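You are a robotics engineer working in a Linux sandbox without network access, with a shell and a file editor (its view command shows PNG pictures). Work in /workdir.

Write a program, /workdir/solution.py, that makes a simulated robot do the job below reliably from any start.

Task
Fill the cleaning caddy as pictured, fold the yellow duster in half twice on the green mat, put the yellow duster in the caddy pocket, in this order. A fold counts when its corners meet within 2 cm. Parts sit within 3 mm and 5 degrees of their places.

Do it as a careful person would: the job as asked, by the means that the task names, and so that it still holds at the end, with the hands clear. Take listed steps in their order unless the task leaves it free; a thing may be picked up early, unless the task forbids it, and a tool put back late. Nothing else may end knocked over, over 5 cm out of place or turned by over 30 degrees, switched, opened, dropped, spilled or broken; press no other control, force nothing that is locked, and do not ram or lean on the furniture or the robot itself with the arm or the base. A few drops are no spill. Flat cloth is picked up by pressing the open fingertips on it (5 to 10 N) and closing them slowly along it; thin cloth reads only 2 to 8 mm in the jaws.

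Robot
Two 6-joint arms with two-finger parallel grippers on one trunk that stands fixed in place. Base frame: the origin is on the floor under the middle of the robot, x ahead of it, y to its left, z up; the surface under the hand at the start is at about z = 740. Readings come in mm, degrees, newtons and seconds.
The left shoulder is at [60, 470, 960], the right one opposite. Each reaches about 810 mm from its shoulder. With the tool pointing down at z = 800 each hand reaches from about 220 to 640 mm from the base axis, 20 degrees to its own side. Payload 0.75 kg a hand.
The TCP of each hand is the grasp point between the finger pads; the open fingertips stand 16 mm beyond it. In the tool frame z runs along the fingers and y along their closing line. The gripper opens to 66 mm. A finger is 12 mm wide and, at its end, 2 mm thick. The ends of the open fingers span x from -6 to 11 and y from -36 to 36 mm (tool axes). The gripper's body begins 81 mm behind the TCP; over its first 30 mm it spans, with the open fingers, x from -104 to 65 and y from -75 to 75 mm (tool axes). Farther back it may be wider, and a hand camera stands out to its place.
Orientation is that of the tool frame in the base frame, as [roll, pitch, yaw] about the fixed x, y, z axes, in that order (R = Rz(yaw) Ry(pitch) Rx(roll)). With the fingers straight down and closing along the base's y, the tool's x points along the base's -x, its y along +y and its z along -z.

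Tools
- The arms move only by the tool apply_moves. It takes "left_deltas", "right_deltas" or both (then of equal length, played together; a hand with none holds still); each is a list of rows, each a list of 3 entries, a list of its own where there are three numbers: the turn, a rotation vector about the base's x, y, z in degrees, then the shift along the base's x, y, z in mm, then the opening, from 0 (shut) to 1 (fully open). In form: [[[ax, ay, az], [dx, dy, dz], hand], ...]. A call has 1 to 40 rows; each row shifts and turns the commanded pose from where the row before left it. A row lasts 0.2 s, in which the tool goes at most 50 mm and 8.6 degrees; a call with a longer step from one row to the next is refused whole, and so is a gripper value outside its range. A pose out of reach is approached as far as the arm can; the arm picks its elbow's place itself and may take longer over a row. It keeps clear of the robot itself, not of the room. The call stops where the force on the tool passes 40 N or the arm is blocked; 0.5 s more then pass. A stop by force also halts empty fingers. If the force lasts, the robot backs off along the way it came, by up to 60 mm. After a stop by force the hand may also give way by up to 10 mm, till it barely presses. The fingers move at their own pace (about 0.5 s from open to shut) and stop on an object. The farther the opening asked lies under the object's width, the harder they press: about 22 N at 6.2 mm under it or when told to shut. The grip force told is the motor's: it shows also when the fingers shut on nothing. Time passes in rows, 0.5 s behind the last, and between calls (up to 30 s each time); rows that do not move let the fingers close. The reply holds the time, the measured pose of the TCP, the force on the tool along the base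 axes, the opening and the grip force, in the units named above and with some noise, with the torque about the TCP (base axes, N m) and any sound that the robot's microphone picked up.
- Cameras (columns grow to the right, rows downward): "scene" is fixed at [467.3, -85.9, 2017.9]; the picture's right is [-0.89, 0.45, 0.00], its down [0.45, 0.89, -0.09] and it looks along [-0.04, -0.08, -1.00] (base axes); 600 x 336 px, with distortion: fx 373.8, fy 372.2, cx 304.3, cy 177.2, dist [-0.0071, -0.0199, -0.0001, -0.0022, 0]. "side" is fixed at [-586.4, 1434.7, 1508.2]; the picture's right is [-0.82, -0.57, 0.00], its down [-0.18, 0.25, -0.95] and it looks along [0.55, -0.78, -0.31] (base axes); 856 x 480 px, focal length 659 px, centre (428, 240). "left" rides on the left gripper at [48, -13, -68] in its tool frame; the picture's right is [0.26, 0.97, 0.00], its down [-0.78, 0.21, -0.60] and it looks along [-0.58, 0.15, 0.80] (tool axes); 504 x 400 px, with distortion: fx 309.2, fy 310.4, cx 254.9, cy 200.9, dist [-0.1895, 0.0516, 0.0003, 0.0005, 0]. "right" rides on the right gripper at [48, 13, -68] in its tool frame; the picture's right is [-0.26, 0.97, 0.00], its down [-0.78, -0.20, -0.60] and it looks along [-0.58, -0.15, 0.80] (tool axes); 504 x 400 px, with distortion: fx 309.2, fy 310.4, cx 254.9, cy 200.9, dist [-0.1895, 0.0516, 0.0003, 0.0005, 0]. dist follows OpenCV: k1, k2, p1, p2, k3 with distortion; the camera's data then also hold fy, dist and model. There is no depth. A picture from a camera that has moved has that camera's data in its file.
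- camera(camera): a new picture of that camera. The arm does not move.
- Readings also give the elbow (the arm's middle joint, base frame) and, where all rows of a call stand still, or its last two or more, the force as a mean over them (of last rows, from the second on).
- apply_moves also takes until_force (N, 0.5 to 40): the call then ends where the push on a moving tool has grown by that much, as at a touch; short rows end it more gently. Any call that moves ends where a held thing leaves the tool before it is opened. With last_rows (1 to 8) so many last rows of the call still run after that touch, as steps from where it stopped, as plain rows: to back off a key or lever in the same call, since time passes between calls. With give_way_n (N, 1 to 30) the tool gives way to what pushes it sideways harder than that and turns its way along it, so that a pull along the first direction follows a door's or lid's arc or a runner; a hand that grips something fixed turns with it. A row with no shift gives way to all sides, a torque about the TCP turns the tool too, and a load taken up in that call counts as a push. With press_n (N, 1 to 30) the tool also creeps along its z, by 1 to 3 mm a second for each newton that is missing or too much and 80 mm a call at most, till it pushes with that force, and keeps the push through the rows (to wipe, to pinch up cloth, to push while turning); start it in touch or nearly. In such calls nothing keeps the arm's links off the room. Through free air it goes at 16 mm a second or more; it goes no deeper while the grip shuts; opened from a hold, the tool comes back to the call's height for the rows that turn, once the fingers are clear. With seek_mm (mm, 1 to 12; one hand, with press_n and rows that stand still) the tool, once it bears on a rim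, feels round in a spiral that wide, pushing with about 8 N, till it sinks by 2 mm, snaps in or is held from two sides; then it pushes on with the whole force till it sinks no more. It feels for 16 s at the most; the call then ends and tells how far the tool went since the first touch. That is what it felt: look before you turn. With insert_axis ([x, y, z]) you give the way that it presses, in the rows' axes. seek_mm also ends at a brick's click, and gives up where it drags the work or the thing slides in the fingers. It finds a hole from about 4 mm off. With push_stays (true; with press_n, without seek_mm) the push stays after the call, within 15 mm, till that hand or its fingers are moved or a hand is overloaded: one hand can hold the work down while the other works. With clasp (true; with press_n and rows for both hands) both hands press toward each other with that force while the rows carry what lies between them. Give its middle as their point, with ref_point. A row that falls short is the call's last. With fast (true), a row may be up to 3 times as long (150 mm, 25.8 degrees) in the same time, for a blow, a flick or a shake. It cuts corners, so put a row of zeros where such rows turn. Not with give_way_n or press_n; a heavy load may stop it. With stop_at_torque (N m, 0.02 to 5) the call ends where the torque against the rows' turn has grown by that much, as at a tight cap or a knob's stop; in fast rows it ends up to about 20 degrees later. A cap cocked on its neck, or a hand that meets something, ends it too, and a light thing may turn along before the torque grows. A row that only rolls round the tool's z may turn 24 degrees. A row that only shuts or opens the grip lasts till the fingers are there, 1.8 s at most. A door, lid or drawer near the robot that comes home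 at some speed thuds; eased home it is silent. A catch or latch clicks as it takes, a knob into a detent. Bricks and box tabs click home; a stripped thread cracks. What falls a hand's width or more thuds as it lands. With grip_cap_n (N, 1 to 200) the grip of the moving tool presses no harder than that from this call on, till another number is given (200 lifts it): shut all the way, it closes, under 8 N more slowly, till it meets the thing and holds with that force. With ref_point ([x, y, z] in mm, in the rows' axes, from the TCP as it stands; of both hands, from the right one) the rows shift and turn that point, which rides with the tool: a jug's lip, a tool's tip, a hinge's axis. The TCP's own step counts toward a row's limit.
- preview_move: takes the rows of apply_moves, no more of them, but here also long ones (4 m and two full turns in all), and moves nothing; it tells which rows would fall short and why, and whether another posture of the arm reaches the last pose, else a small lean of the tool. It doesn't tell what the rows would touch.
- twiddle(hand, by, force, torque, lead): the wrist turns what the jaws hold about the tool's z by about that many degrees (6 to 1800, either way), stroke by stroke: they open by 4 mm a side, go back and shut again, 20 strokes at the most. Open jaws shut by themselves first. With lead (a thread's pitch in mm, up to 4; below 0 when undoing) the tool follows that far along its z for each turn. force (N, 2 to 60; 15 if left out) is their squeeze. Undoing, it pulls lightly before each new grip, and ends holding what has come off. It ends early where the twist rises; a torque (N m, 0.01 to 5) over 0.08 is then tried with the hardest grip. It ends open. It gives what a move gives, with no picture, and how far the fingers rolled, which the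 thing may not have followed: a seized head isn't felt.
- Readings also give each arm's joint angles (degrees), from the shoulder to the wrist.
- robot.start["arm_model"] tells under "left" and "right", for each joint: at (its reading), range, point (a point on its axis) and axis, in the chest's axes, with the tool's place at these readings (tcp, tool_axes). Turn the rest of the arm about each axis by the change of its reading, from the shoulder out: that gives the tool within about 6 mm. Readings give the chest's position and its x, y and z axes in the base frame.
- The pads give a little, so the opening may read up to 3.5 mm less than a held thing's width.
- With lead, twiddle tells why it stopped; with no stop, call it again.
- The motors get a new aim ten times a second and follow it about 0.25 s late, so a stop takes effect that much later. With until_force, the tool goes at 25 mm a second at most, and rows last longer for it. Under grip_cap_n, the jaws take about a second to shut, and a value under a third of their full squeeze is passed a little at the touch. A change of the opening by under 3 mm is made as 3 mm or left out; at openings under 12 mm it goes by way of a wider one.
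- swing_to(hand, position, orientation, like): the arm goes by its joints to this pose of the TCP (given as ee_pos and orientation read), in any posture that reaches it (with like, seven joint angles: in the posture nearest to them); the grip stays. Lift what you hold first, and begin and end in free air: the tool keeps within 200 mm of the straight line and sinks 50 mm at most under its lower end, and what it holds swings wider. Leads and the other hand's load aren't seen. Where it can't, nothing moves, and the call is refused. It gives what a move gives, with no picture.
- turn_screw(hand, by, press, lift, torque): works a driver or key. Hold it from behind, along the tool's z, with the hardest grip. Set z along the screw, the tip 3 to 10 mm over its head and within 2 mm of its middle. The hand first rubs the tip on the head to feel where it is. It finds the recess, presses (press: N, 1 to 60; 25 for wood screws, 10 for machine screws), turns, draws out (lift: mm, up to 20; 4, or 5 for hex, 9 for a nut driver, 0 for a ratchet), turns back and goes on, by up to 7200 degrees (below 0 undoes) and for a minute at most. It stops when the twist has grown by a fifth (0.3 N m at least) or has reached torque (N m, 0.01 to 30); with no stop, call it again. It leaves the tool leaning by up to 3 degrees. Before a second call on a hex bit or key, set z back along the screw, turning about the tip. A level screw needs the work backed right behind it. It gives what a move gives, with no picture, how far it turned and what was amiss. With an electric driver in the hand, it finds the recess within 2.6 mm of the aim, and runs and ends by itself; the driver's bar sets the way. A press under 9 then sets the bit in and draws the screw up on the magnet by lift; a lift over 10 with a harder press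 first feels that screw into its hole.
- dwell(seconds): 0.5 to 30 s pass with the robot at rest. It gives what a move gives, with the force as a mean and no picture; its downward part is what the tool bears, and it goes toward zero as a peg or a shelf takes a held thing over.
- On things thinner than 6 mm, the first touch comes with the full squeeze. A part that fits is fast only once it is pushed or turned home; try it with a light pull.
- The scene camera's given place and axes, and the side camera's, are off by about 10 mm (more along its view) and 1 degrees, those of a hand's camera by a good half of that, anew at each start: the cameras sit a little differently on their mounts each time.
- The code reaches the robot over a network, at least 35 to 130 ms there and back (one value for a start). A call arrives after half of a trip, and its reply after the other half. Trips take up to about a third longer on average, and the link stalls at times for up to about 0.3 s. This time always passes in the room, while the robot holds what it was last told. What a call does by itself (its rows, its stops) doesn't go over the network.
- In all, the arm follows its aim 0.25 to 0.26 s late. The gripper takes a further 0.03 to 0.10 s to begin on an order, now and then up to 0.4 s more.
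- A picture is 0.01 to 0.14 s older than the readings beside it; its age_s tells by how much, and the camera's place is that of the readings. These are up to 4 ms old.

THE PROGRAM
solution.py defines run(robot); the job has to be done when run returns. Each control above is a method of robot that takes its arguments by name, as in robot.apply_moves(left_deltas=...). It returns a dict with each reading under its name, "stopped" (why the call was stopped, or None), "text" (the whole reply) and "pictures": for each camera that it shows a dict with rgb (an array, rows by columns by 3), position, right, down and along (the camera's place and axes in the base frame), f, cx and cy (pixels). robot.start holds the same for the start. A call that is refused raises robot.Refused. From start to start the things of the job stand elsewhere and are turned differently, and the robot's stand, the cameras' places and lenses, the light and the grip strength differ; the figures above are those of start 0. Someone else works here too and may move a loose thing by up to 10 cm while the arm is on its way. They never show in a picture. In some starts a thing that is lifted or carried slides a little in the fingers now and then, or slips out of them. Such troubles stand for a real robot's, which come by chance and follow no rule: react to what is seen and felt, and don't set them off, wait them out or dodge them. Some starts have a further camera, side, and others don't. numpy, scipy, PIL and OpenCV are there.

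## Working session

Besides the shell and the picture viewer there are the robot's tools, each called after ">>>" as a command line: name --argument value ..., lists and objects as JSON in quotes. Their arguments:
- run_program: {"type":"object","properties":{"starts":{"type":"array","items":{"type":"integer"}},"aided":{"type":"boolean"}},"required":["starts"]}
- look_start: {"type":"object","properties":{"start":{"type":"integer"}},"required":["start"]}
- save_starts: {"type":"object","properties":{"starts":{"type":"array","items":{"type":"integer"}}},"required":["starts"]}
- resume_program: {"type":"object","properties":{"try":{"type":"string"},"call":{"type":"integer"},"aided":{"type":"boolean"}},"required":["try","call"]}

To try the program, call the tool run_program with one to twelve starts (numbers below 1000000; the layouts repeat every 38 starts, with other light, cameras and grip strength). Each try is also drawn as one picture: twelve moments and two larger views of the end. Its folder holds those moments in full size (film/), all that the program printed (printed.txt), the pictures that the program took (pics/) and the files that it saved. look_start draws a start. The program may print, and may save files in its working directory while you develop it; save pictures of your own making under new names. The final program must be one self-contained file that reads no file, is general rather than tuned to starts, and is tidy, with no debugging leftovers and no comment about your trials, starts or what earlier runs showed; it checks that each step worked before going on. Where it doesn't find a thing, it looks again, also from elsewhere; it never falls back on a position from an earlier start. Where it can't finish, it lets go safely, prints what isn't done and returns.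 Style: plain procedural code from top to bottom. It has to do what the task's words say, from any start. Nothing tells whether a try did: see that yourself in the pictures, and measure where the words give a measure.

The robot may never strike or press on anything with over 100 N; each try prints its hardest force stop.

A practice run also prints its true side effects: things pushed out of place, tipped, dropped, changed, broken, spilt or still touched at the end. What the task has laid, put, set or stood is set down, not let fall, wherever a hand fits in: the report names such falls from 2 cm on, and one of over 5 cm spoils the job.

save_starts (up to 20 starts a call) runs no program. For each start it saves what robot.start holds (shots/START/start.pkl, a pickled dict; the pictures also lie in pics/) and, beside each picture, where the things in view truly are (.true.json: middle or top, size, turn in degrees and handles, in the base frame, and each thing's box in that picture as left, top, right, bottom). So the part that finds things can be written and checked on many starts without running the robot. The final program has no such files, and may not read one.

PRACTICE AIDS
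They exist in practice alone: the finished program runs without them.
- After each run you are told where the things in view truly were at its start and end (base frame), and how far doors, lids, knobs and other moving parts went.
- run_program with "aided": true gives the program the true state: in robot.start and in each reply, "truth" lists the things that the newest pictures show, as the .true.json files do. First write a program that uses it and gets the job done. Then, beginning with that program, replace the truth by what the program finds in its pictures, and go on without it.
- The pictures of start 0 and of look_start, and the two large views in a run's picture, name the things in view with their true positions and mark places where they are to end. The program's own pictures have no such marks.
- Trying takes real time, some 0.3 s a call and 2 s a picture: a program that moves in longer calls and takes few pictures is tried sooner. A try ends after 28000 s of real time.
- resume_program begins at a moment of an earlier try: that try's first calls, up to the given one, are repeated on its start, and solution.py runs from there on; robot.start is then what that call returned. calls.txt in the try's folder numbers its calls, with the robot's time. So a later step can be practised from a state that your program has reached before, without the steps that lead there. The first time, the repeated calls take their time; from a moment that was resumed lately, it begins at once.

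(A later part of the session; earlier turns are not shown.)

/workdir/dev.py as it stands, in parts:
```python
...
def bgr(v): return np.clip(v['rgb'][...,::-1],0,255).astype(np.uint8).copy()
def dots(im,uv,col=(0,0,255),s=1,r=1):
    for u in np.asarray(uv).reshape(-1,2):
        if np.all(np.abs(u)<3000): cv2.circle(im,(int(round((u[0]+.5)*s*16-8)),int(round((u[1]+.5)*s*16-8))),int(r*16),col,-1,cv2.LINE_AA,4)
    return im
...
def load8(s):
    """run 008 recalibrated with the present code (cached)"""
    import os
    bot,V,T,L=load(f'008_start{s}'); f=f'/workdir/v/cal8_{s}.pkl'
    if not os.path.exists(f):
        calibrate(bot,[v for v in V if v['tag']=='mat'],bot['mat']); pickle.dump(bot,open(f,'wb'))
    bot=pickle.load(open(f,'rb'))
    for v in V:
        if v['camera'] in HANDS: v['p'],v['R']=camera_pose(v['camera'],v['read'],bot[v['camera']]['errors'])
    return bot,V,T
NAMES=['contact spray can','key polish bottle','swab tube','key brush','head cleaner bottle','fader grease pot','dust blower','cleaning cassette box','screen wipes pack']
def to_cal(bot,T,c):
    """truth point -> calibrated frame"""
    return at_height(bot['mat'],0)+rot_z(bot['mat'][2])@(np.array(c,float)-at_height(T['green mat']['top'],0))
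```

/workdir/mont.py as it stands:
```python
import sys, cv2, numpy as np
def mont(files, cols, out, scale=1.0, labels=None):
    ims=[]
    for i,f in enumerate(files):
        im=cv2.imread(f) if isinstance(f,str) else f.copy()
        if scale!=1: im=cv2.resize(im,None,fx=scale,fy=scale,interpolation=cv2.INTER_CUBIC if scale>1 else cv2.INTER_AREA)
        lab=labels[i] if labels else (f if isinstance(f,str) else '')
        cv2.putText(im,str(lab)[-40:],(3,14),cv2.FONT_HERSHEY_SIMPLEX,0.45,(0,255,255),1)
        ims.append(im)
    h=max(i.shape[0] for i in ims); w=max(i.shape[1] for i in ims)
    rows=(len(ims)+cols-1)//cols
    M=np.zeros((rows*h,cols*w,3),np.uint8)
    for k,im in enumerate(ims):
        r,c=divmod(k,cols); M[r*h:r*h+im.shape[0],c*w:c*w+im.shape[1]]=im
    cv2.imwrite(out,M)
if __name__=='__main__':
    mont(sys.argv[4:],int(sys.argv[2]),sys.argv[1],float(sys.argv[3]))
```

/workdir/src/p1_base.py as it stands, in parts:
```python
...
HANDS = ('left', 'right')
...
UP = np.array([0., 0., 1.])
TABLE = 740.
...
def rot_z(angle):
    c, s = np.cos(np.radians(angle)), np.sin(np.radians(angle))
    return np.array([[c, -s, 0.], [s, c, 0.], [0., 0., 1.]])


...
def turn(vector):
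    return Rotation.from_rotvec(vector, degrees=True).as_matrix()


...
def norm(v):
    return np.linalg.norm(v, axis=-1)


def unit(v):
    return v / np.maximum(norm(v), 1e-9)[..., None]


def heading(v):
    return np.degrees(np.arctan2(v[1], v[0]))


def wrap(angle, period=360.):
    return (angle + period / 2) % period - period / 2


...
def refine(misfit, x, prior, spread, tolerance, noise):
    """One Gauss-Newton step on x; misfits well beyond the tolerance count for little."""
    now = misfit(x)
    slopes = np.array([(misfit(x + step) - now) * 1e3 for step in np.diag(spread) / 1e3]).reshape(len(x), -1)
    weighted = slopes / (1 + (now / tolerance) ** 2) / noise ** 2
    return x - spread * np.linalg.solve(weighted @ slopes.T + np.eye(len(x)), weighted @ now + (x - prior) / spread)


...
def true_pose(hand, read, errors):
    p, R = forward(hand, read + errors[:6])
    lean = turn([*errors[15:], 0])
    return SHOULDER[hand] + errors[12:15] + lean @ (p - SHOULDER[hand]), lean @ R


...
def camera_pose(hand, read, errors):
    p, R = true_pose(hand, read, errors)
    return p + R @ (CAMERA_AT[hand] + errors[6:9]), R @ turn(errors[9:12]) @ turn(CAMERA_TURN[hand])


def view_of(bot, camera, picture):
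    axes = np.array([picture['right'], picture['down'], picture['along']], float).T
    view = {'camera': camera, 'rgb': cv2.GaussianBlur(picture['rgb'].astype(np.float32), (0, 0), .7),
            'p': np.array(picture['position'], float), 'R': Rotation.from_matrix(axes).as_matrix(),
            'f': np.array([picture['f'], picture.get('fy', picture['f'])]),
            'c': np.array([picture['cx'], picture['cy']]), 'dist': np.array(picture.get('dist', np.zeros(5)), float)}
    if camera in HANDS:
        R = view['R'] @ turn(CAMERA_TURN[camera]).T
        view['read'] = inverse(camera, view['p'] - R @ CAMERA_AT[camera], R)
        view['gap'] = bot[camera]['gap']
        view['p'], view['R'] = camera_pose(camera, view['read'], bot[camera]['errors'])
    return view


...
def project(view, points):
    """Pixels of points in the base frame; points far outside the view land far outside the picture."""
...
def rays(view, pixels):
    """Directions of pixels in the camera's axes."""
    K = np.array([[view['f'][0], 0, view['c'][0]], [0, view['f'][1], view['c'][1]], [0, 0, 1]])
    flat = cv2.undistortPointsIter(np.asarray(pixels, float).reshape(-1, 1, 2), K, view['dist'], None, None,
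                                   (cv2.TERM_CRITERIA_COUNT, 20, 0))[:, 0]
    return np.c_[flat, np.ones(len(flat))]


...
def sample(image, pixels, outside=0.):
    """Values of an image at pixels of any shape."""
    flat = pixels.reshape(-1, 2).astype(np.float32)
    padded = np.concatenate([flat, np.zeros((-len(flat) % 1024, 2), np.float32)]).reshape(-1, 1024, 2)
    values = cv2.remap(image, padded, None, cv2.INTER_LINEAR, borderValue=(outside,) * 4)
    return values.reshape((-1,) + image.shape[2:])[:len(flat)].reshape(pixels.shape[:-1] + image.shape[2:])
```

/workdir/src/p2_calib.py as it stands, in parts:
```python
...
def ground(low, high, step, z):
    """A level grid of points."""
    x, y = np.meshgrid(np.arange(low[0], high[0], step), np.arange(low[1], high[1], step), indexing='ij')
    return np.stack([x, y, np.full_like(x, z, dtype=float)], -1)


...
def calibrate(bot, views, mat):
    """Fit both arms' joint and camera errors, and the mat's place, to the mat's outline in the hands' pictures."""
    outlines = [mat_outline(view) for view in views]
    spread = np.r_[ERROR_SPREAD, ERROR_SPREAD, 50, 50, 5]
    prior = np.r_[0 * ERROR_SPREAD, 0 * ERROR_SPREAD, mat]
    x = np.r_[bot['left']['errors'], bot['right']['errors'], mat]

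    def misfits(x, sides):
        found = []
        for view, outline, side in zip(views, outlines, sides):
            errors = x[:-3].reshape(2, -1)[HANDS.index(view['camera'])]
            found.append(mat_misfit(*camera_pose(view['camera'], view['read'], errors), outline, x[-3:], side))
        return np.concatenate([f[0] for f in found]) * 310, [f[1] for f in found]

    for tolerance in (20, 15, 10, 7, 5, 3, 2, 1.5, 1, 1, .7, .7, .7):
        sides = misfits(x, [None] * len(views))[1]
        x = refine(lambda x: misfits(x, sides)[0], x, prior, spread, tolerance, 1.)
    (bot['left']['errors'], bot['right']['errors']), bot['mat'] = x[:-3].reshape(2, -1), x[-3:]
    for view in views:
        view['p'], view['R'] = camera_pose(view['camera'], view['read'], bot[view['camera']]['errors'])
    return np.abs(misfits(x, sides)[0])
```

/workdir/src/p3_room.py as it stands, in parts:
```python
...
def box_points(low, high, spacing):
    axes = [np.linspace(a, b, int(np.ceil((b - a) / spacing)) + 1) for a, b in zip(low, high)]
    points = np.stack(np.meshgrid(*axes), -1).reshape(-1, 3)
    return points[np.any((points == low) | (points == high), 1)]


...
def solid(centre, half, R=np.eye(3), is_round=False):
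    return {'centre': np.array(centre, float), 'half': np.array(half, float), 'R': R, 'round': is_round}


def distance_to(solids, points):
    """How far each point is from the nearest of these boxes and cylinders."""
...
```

View /workdir/v/a.png

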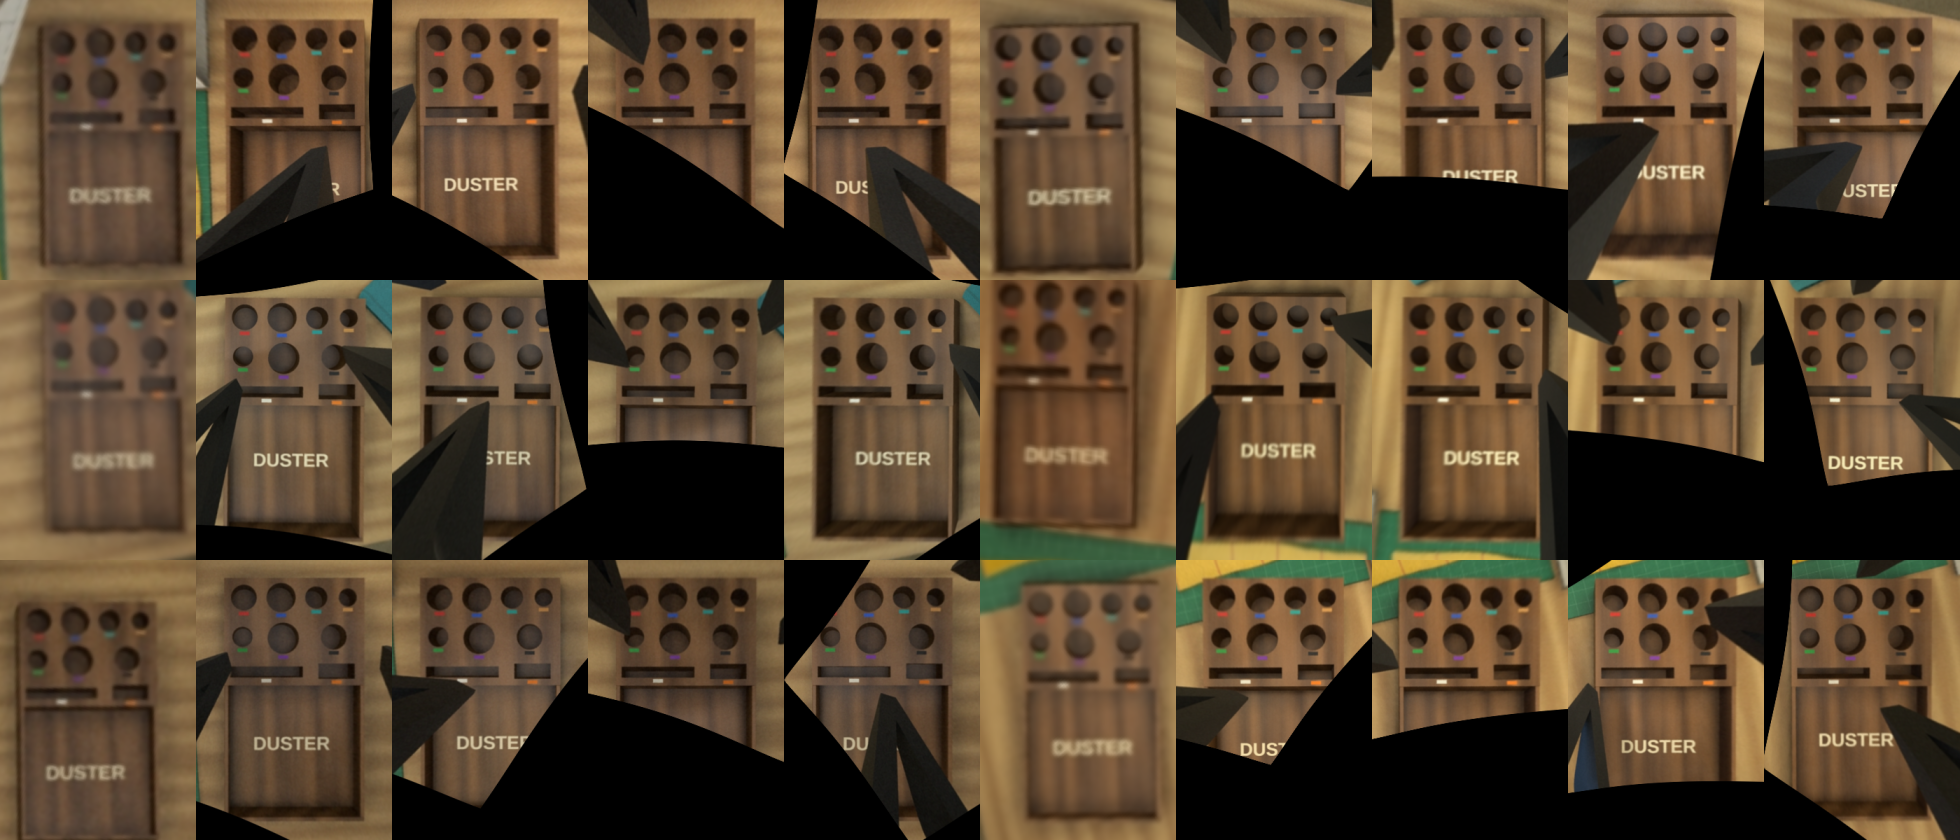

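```bash
cd /workdir && cat > src/p4_parts.py <<'E'


# ---------------------------------------------------------------- the parts, and finding them

# A colour is the middle and the tolerance of log(red / green), log(blue / green) and log(brightness).
COLOURS = {'red': ((1.2, -.25, -.2), (.35, .25, .7)), 'blue': ((-.33, .57, -.4), (.25, .27, .7)),
           'teal': ((-.92, -.12, -.35), (.3, .14, .7)), 'green': ((-.66, -.78, -.55), (.3, .22, .6)),
           'purple': ((.6, .58, -.45), (.27, .32, .7)), 'orange': ((.68, -1.08, .05), (.22, .32, .55)),
           'brown': ((.52, -.68, -.55), (.13, .18, .4)), 'bristle': ((.25, -.28, -.95), (.14, .17, .4)),
           'black': ((.05, -.02, -1.55), (.22, .25, .5)), 'white': ((.07, -.12, .05), (.11, .15, .55))}

# In the leaflet's order. A round part has a profile of (height, radius, colour from there up), a box a size.
# Its place is in the caddy's frame, and hold gives the lowest and highest point at which to grip it.
PARTS = {
    'key polish bottle': {'place': (-19, 145.5), 'hold': (44, 58), 'width': 40, 'profile': [
        (0, 20, 'blue'), (63, 20, 'white'), (68, 19.6, 'white'), (74, 16, 'white'), (78, 10.5, 'blue'), (96, 10.5, None)]},
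    'contact spray can': {'place': (-72, 145.5), 'hold': (55, 94), 'width': 35, 'profile': [
        (0, 17.5, 'red'), (77, 17.5, None), (105, 17.3, None)]},
    'key brush': {'place': (76, 145.5), 'hold': (76, 80), 'width': 27, 'profile': [
        (0, 12, 'brown'), (42, 12, 'brown'), (46, 10, None), (60, 10, 'bristle'), (82, 13.5, 'bristle'), (92, 6, None)]},
    'swab tube': {'place': (31, 145.5), 'hold': (50, 76), 'width': 30, 'profile': [(0, 15, 'teal'), (85, 15, None)]},
    'fader grease pot': {'place': (-16, 87.5), 'hold': (30, 42), 'width': 43, 'profile': [
        (0, 21.5, 'purple'), (46, 21.5, None)]},
    'head cleaner bottle': {'place': (-74, 89.5), 'hold': (32, 42), 'width': 27, 'profile': [
        (0, 13.5, 'green'), (42, 13.5, 'white'), (47, 13, 'white'), (54, 7.7, 'green'), (70, 7.7, None)]},
    'dust blower': {'place': (56, 89.5), 'hold': (40, 48), 'width': 44, 'profile': [
        (0, 17.5, 'black'), (21, 17.5, 'black'), (32, 22, 'black'), (50, 22, 'black'), (63, 16, 'black'),
        (73, 6, 'white'), (108, 2, None)]},
    'screen wipes pack': {'place': (60, 40.5), 'hold': (40, 52), 'width': 20, 'size': (50, 20, 60), 'colour': 'orange'},
    'cleaning cassette box': {'place': (-40, 39.5), 'hold': (42, 58), 'width': 14, 'size': (102, 14, 66), 'colour': 'white'},
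}


def height_of(part):
    return part['size'][2] if 'size' in part else part['profile'][-1][0]


def part_solids(name, p, R):
    """A part with the middle of its foot at p, as boxes and cylinders."""
    part = PARTS[name]
    if 'size' in part:
        return [solid(p + R[:, 2] * part['size'][2] / 2, np.array(part['size']) / 2, R)]
    return [solid(p + R[:, 2] * (low[0] + high[0]) / 2, [max(low[1], high[1]), np.inf, (high[0] - low[0]) / 2], R, True)
            for low, high in zip(part['profile'], part['profile'][1:])]


def depth_in(part, points):
    """Roughly how deep points in a part's own frame lie inside it."""
    z = points[..., 2]
    if 'size' in part:
        sideways = np.min(np.array(part['size'][:2]) / 2 - np.abs(points[..., :2]), -1)
    else:
        heights, radii, _ = zip(*part['profile'])
        sideways = np.interp(z, heights, radii) - norm(points[..., :2])
    return np.minimum(sideways, np.minimum(z, height_of(part) - z))


def ring(radius, z, count):
    angles = np.arange(count) * 2 * np.pi / count
    out = np.c_[np.cos(angles), np.sin(angles), 0 * angles]
    return out * radius + UP * z, np.cross(UP, out)


def segment(a, b, spacing):
    a, b = np.array(a, float), np.array(b, float)
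    count = max(1, int(norm(b - a) / spacing))
    return a + (b - a) * (np.arange(count)[:, None] + .5) / count, np.tile(unit(b - a), (count, 1))


def rectangle(x, y, z, half, spacing):
    corners = [(x + a * half[0], y + b * half[1], z) for a, b in ((-1, -1), (1, -1), (1, 1), (-1, 1))]
    return [segment(corners[i - 1], corners[i], spacing) for i in range(4)]


def joined(edges):
    return np.concatenate([e[0] for e in edges]), np.concatenate([e[1] for e in edges])


def part_edges(part, eye):
    """Points on the edges that a part shows to an eye, and the edges' directions there, all in its own frame."""
    if 'size' in part:
        half, height = np.array(part['size'][:2]) / 2, part['size'][2]
        edges = rectangle(0, 0, 0, half, 4) + rectangle(0, 0, height, half, 3)
        edges += [segment([*half * (a, b), 0], [*half * (a, b), height], 3) for a in (-1, 1) for b in (-1, 1)]
    else:
        profile = part['profile']
        edges = [ring(r, z, int(2 * r) + 4) for i, (z, r, colour) in enumerate(profile)
                 if i in (0, len(profile) - 1) or colour != profile[i - 1][2]]
        for (z0, r0, _), (z1, r1, _) in zip(profile, profile[1:]):
            grazing = (r0 + (r1 - r0) / (z1 - z0) * (eye[2] - z0)) / norm(eye[:2])
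            for side in (-1, 1) if abs(grazing) < 1 else ():
                out = rot_z(heading(eye) + side * np.degrees(np.arccos(grazing)))[:, 0]
                edges.append(segment(out * r0 + UP * z0, out * r1 + UP * z1, 3))
    points, along = joined(edges)
    sight = points[:, None] + unit(eye - points)[:, None] * np.arange(1.5, 80, 2.5)[:, None]
    shown = depth_in(part, sight).max(1) < .15
    return points[shown], along[shown]


def part_patches(part, eye):
    """Points on a part that face an eye, their colours, and points just beside it, all in its own frame."""
    height = height_of(part)
    if 'size' in part:
        size = np.array(part['size'])
        points = box_points([-.85, -.7, .1], [.85, .7, .92], .55) * size * [.5, .5, 1]
        colours = [part['colour']] * len(points)
    else:
        points, colours, last = [], [], None
        for (z0, r0, colour), (z1, r1, _) in zip(part['profile'], part['profile'][1:]):
            last = colour
            for t in (np.arange(max(1, (z1 - z0) // 10)) + .5) / max(1, (z1 - z0) // 10) if colour else ():
                for angle in (-50, 0, 50):
                    points.append(rot_z(heading(eye) + angle) @ [r0 + (r1 - r0) * t, 0, z0 + (z1 - z0) * t])
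                    colours.append(colour)
        top = ring(.6 * part['profile'][-1][1], height, 5)[0] if last and eye[2] > height else []
        points, colours = np.array(points + list(top)), colours + [last] * len(top)
        sight = points[:, None] + unit(eye - points)[:, None] * np.arange(2, 80, 3)[:, None]
        shown = depth_in(part, sight).max(1) < .3
        points, colours = points[shown], [c for c, s in zip(colours, shown) if s]
    rim, along = (a[::3] for a in part_edges(part, eye))
    towards = unit(eye - rim)
    beside = np.concatenate([rim + side * 5 * unit(np.cross(along, towards)) for side in (-1, 1)])
    sight = beside[:, None] + unit(eye - beside)[:, None] * np.arange(-110, 110, 3)[:, None]
    return points, colours, beside[depth_in(part, sight).max(1) < -2.5]


def unhidden(view):
    """1 where a picture shows the room, 0 where it shows the camera's own fingers."""
    if 'open' not in view:
        height, width = view['rgb'].shape[:2]
        view['open'] = np.ones((height, width), np.float32)
        if view['camera'] in HANDS:
            pixels = ground((1.5, 1.5), (width, height), 4, 0).transpose(1, 0, 2)[..., :2]
            mount = view['mount']
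            directions = rays(view, pixels) @ mount[1].T
            free, gap = np.ones(len(directions), bool), view['gap'] / 2
            for side in (-1, 1):
                planes = np.array([[0, 0, 1, 18.5], [-1, 0, .29, 9], [1, 0, .33, 15],
                                   [0, -side, 0, 1 - gap], [0, side, .3, gap + 8.5]])
                rate, room = directions @ planes[:, :3].T, planes[:, 3] - planes[:, :3] @ mount[0]
                crossing = room / np.where(np.abs(rate) < 1e-9, 1e-9, rate)
                free &= np.where(rate < 0, crossing, 0).max(1) > np.where(rate >= 0, crossing, 1e9).min(1)
            small = cv2.erode(free.reshape(pixels.shape[:2]).astype(np.float32), np.ones((3, 3)))
            view['open'] = cv2.resize(small, (width, height))
    return view['open']


def likeness(view, colour):
    """How well each pixel of a picture matches a colour, from 0 to 1."""
    if colour not in view:
        rgb = view['rgb'] + 6
        features = np.log(np.dstack([rgb[..., 0] / rgb[..., 1], rgb[..., 2] / rgb[..., 1], rgb.max(-1) / 156]))
        middle, tolerance = COLOURS[colour]
        view[colour] = (unhidden(view) / (1 + norm((features - middle) / tolerance / 1.25) ** 4)).astype(np.float32)
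    return view[colour]


def part_score(name, views, places, R):
    """How well pictures show a part turned by R at each of these places: about 0 for not at all, 1 for perfectly."""
    total, weight = np.zeros(len(places)), np.zeros(len(places))
    for view in views:
        points, colours, beside = part_patches(PARTS[name], (view['p'] - places.mean(0)) @ R)
        pixels = project(view, places[:, None] + points @ R.T)
        around = project(view, places[:, None] + beside @ R.T)
        seen = sample(unhidden(view), pixels).mean(1)
        for colour in set(colours):
            mine = np.array(colours) == colour
            total += sample(likeness(view, colour), pixels[:, mine]).sum(1) / len(points)
            total -= seen * mine.mean() * sample(likeness(view, colour), around).mean(1)
        weight += seen
    return total / (weight + .3)


def search_part(name, views, low, high, turns):
    """The score and pose of the best match for a part in an area, turned in one of these ways."""
    part, best = PARTS[name], (0, None, None)
    colour = part['colour'] if 'size' in part else part['profile'][0][2]
    grid = ground(low, high, 5., 0).reshape(-1, 3)
    for R in turns:
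        lift = -min((solid_['centre'][2] - np.abs(R[2]) @ np.where(np.isinf(solid_['half']), solid_['half'][0], solid_['half']))
                    for solid_ in part_solids(name, np.zeros(3), R))
        places = grid + UP * (TABLE + 1 + lift)
        core = places + R[:, 2] * min(30, .6 * height_of(part))
        hint = sum(sample(cv2.blur(likeness(view, colour), (5, 5)), project(view, core)) for view in views)
        likely = np.flatnonzero(hint > max(.1, .35 * hint.max()))
        cells = np.floor(places[likely, :2] / 80) @ [1, 1000]
        for cell in np.unique(cells):
            group = places[likely[cells == cell]]
            scores = part_score(name, views, group, R)
            if scores.max() > best[0]:
                best = (scores.max(), group[scores.argmax()], R)
    return best


def upright_turns(name):
    return [rot_z(angle) for angle in (range(0, 180, 10) if 'size' in PARTS[name] else [0])]


def measure_edges(view, points, along, reach, solids):
    """For points on a thing's edges: the pixel of the nearest clear edge, the normal there, and if there is one."""
    pixels = project(view, points)
    normals = unit(project(view, points + .3 * along) - pixels)[:, ::-1] * [1, -1]
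    across = np.arange(-reach - 1.5, reach + 1.51, .5)
    lines = pixels[:, None] + normals[:, None] * across[:, None]
    colours = np.sqrt(sample(view['rgb'], lines))
    contrast, across = norm(colours[:, 4:] - colours[:, :-4]), across[2:-2]
    peak = np.argmax(contrast * (1 - .4 * (across / (reach + .5)) ** 2), 1)
    inner = np.clip(peak, 1, len(across) - 2)
    before, top, after = (contrast[np.arange(len(points)), inner + i] for i in (-1, 0, 1))
    offset = across[inner] + np.clip(.25 * (before - after) / np.minimum(before - 2 * top + after, -1e-6), -.6, .6)
    sight = points[:, None] + unit(view['p'] - points)[:, None] * np.arange(6, 170, 7)[:, None]
    visible = (sample(unhidden(view), lines).min(1) > .9) & (distance_to(solids, sight).min(1) > 3)
    return pixels + normals * offset[:, None], normals, visible & (peak == inner) & (top > .35), visible


def fit_pose(views, edges_for, p, R, spread, reaches, solids=()):
    """Move a pose until a thing's edges lie on the pictures' edges.

    The spread says how far it may shift along, and turn about, the base's axes. Also gives the number of
    points that are in sight and the share of them that found their edge.
    """
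    x, spread = np.zeros(6), np.maximum(spread, 1e-3)
    for reach in reaches:
        now, turned, found, in_sight = p + x[:3], turn(x[3:]) @ R, [], 0
        for view in views:
            points, along = edges_for((view['p'] - now) @ turned)
            pixels, normals, good, visible = measure_edges(view, now + points @ turned.T, along @ turned.T, reach, solids)
            found.append((view, points[good], pixels[good], normals[good]))
            in_sight += visible.sum()

        def misfit(x):
            return np.concatenate([np.sum((project(view, p + x[:3] + points @ (turn(x[3:]) @ R).T) - pixels) * normals, 1)
                                   for view, points, pixels, normals in found])

        for tolerance in (reach / 2, reach / 3, reach / 4):
            x = refine(misfit, x, np.zeros(6), spread, tolerance, 1.5)
    return p + x[:3], turn(x[3:]) @ R, in_sight, np.sum(np.abs(misfit(x)) < 1.2) / max(in_sight, 1)


def fit_part(name, views, p, R, solids=(), spread=None, reaches=(8, 5, 3, 2)):
    if spread is None:
        spread = [10, 10, 1.5, 0, 0, 10 * ('size' in PARTS[name])]
    return fit_pose(views, lambda eye: part_edges(PARTS[name], eye), p, R, np.array(spread, float), reaches, solids)
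E
python3 - <<'E'
s=open('/workdir/src/p1_base.py').read()
s=s.replace("""        view['gap'] = bot[camera]['gap']
        view['p'], view['R'] = camera_pose(camera, view['read'], bot[camera]['errors'])
    return view
""","""        view['gap'] = bot[camera]['gap']
        place_camera(view, bot[camera]['errors'])
    return view
""")
s=s.replace("""def view_of(""","""def place_camera(view, errors):
    p, R = true_pose(view['camera'], view['read'], errors)
    view['p'], view['R'] = camera_pose(view['camera'], view['read'], errors)
    view['mount'] = ((view['p'] - p) @ R, R.T @ view['R'])


def view_of(""")
open('/workdir/src/p1_base.py','w').write(s)
s=open('/workdir/src/p2_calib.py').read()
s=s.replace("view['p'], view['R'] = camera_pose(view['camera'], view['read'], bot[view['camera']]['errors'])","place_camera(view, bot[view['camera']]['errors'])")
open('/workdir/src/p2_calib.py','w').write(s)
s=open('/workdir/dev.py').read()
s=s.replace("v['p'],v['R']=camera_pose(v['camera'],v['read'],bot[v['camera']]['errors'])","place_camera(v,bot[v['camera']]['errors'])")
open('/workdir/dev.py','w').write(s)
E
cat > t_part.py <<'E'
from dev import *
import time
ims=[]
for s in (0,3,12,18,21,26):
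    bot,V,T=load8(s); W=[v for v in V if v['tag']=='survey']; t=time.time(); M=bot['mat']; found={}
    for n in NAMES:
        found[n]=search_part(n,W,M[:2]+[-260,-100],M[:2]+[400,620],upright_turns(n))
    print(s,'time %.1f'%(time.time()-t))
    for n in NAMES:
        sc,p,R=found[n]; c=to_cal(bot,T,T[n]['centre']); c[2]=T[n]['foot_top_z'][0]
        others=[x for m in NAMES if m!=n and found[m][1] is not None for x in part_solids(m,*found[m][1:])]
        if p is None: print(n,'none'); continue
        p2,R2,k,sh=fit_part(n,W,p,R,others); o='%-22s %.2f %s fit %s %d %.2f'%(n,sc,(p-c)[:2],p2-c,k,sh)
        v=[v for v in V if v['tag']==n]
        if v:
            p3,R3,k,sh=fit_part(n,v,p2,R2,others); o+=' close %s %d %.2f'%(p3-c,k,sh)
            if 'size' in PARTS[n]: o+=' yaw %.1f'%wrap(heading(R3[:,0])-T[n]['yaw']-M[2],180)
            if s in(0,3):
                v=v[0]; u=project(v,p3+UP*height_of(PARTS[n])/2); A=np.array([[2.5,0,105-u[0]*2.5],[0,2.5,250-u[1]*2.5]])
                im=cv2.warpAffine(bgr(v),A,(210,500)); e=project(v,p3+part_edges(PARTS[n],(v['p']-p3)@R3)[0]@R3.T); ims.append(dots(im,e@A[:,:2].T+A[:,2],(0,255,255),1,1))
        print(o)
mont(ims,9,'v/a.png',1,['']*len(ims))
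ims=[]
for s in (0,3):
    bot,V,T=load8(s)
    for v in [v for v in V if v['tag']=='survey'][:2]+[v for v in V if v['tag']=='caddy'][:1]:
        im=bgr(v); im[...,2]=np.maximum(im[...,2],(1-unhidden(v))*110); ims.append(im)
mont(ims,3,'v/b.png',1,['']*6)
E
python3 t_part.py
```

```text
0 time 10.5
contact spray can      0.40 [-0.36 -1.85] fit [ 0.26  0.5  -0.87] 286 0.81 close [ 2.4  -0.3  -2.07] 146 0.76
key polish bottle      0.52 [2.45 0.81] fit [ 0.86 -0.28  2.31] 557 0.76 close [ 1.11 -0.67  1.19] 143 0.67
swab tube              0.62 [ 1.56 -1.24] fit [ 0.81 -0.45 -1.15] 260 0.77 close [ 2.38 -0.45 -2.95] 107 0.93
key brush              0.37 [ 0.36 -3.09] fit [0.44 0.53 1.67] 201 0.83 close [0.25 0.44 1.05] 105 0.67
head cleaner bottle    0.47 [-1.55  4.71] fit [-0.21  1.08  1.03] 383 0.71 close [-0.93  0.45  0.72] 87 0.83
fader grease pot       0.49 [ 1.34 -9.86] fit [-0.06 -0.39  0.5 ] 201 0.96 close [-0.45  0.7  -1.18] 100 0.95
dust blower            0.64 [1.61 0.89] fit [ 1.05 -0.21  1.14] 217 0.86 close [ 1.69  0.25 -0.4 ] 99 0.87
cleaning cassette box  0.81 [ 1.48 -0.07] fit [ 0.72 -0.51 -0.4 ] 564 0.94 close [ 0.85  0.36 -1.38] 130 0.97 yaw 0.2
screen wipes pack      0.71 [ 0.35 -1.01] fit [ 0.1  -1.01  0.2 ] 393 0.90 close [ 0.51 -0.01 -2.06] 121 0.97 yaw 0.8
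3 time 10.2
contact spray can      0.71 [ 6.31 -2.1 ] fit [ 2.03 -1.51  0.96] 526 0.85 close [ 2.64 -0.77  0.61] 144 0.79
key polish bottle      0.46 [-1.7  -1.88] fit [ 0.51 -1.02  1.11] 179 0.71 close [ 1.91 -0.76  0.4 ] 144 0.69
swab tube              0.57 [14.43 -4.2 ] fit [ 2.2  -0.71 -0.73] 287 0.93 close [ 2.53  0.43 -1.61] 107 0.96
key brush              0.43 [-0.76 -1.15] fit [ 1.61 -1.64  1.57] 259 0.84 close [0.59 0.11 1.46] 112 0.71
head cleaner bottle    0.29 [ 0.32 -7.81] fit [-0.51 -0.38  0.22] 113 0.75 close [-1.45  0.92  0.99] 102 0.76
fader grease pot       0.66 [ 4.44 -0.87] fit [-0.18  0.46  1.06] 195 0.92 close [ 0.68  0.37 -0.45] 99 0.98
dust blower            0.61 [ 3.33 -0.19] fit [ 2.13 -0.83  1.81] 410 0.97 close [2.02 0.36 0.92] 101 0.88
cleaning cassette box  0.72 [ 2.41 -3.07] fit [-0.21 -0.08  1.34] 557 0.92 close [0.36 0.18 0.04] 170 0.94 yaw -0.3
screen wipes pack      0.64 [-0.71  0.05] fit [-0.48 -0.6   0.52] 379 0.93 close [ 1.04 -0.71 -1.56] 121 0.99 yaw 0.4
12 time 9.3
contact spray can      0.64 [  1.16 -11.27] fit [ 0.17 -5.21  2.69] 106 0.78 close [ 1.65 -1.86  0.23] 146 0.39
key polish bottle      0.58 [ 2.85 -5.68] fit [-0.57 -1.46  1.42] 463 0.78 close [ 1.   -1.11  0.23] 144 0.69
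swab tube              0.39 [-1.07 -1.71] fit [-0.67 -0.58 -0.12] 98 0.99 close [ 1.29 -0.8  -1.69] 107 0.95
key brush              0.43 [-5.49  2.31] fit [-0.1  -0.43  1.73] 444 0.89 close [-0.22  0.02  1.45] 113 0.64
head cleaner bottle    0.38 [-1.85  4.49] fit [-0.15 -2.02 -1.25] 116 0.79 close [ 0.32 -1.16 -1.1 ] 106 0.75
fader grease pot       0.67 [ 1.41 -1.  ] fit [-0.76 -0.23 -0.27] 353 0.96 close [ 0.15 -0.27 -1.54] 99 0.97
dust blower            0.64 [0.1 1.1] fit [ 0.09 -0.8   1.43] 400 0.96 close [ 0.38 -0.4   0.43] 102 0.87
cleaning cassette box  0.51 [2.02 0.57] fit [-1.4  -0.17 -0.04] 295 0.93 close [-0.09 -0.79 -1.47] 170 0.81 yaw -0.3
screen wipes pack      0.63 [-3.17  0.03] fit [-2.02 -0.15  0.76] 207 0.92 close [-0.26 -0.8  -1.87] 121 0.99 yaw 0.4
18 time 7.6
contact spray can      0.74 [ 8.   -4.95] fit [ 3.89 -2.79  0.7 ] 278 0.81 close [ 3.39 -0.09 -0.88] 146 0.81
key polish bottle      0.47 [-1.48  1.09] fit [ 3.4  -2.44  0.78] 232 0.80 close [ 1.46  0.48 -0.39] 143 0.70
swab tube              0.52 [ 7.26 -3.39] fit [ 1.53 -0.55 -0.65] 316 0.90 close [ 2.1   0.93 -2.28] 108 0.97
key brush              0.40 [-0.85  0.57] fit [ 0.85 -0.58  2.13] 360 0.75 close [ 0.67 -0.24  1.76] 107 0.74
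head cleaner bottle    0.29 [-0.84 -4.98] fit [-0.46  0.3   1.42] 322 0.80 close [-3.11 -0.84  1.66] 104 0.73
fader grease pot       0.71 [ 1.1  -1.26] fit [-0.22 -0.18  2.12] 218 0.96 close [-0.14  0.49  0.16] 100 0.93
dust blower            0.52 [ 1.08 -3.2 ] fit [ 0.55 -1.05  3.32] 231 0.92 close [ 1.97 -0.37  0.82] 103 0.90
cleaning cassette box  0.68 [-3.04  4.23] fit [ 0.7  -0.3   1.14] 309 0.92 close [ 1.06 -0.   -0.27] 170 0.88 yaw -0.3
screen wipes pack      0.65 [2.69 1.86] fit [ 1.19 -0.74 -0.06] 301 0.90 close [ 1.36 -0.09 -2.36] 121 0.93 yaw 0.3
21 time 11.4
contact spray can      0.70 [ 1.02 -4.78] fit [-0.63 -0.07 -1.11] 354 0.81 close [ 1.88 -0.74 -1.56] 144 0.74
key polish bottle      0.63 [ 1.21 -3.11] fit [-0.41 -0.32  0.91] 553 0.78 close [ 0.72  0.25 -0.16] 144 0.67
swab tube              0.49 [ 2.06 -8.38] fit [-0.33 -0.03  0.62] 58 0.95 close [ 0.81  0.58 -2.21] 107 0.97
key brush              0.28 [-2.01  6.64] fit [-0.12 -0.9   0.65] 149 0.76 close [0.31 0.12 0.43] 113 0.70
head cleaner bottle    0.38 [-5.48  6.43] fit [-1.57  1.34 -0.07] 401 0.78 close [-1.69  0.88  0.06] 106 0.77
fader grease pot       0.69 [ 2.72 -4.28] fit [-0.76  0.03 -0.51] 348 0.99 close [-0.12 -0.08 -1.72] 99 0.99
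dust blower            0.57 [1.22 0.35] fit [ 0.96 -0.54  0.65] 347 0.95 close [ 1.18  0.2  -0.33] 101 0.89
cleaning cassette box  0.69 [ 2.64 -1.88] fit [-0.93  0.98 -0.66] 434 0.96 close [ 0.2   0.92 -1.94] 170 0.86 yaw 0.5
screen wipes pack      0.74 [-6.78  3.75] fit [0.81 0.08 0.41] 463 0.98
26 time 11.0
contact spray can      0.61 [ 3.33 -5.15] fit [-0.01 -0.12  0.37] 433 0.84 close [ 2.32 -0.36 -0.32] 144 0.72
key polish bottle      0.60 [ 2.25 -1.42] fit [ 0.74 -0.18  1.6 ] 530 0.80 close [ 1.23 -0.19  0.66] 143 0.68
swab tube              0.54 [-1.63 -3.47] fit [-1.55 -0.89 -0.4 ] 107 0.97 close [ 0.71 -1.49 -1.95] 107 0.97
key brush              0.30 [0.24 4.94] fit [-0.28 -0.48  1.26] 273 0.75 close [-0.43  0.17  1.38] 84 0.67
head cleaner bottle    0.44 [-3.94  0.1 ] fit [-1.92  1.82  1.33] 208 0.85 close [-1.88  0.63  1.49] 94 0.81
fader grease pot       0.71 [ 2.58 -3.81] fit [-0.05 -0.15  0.35] 302 0.94 close [ 1.02 -0.01 -0.5 ] 100 0.96
dust blower            0.51 [-1.75 -0.51] fit [-0.55 -0.98  1.5 ] 246 0.94 close [ 1.42 -1.04  0.15] 100 0.87
cleaning cassette box  0.71 [2.14 1.35] fit [-0.97  1.03  0.48] 355 0.91 close [ 0.04  0.64 -1.24] 135 0.90 yaw 0.2
screen wipes pack      0.60 [7.27 0.62] fit [1.51 1.15 1.59] 350 0.65 close [ 0.93  0.51 -0.53] 121 0.88 yaw -0.2
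```

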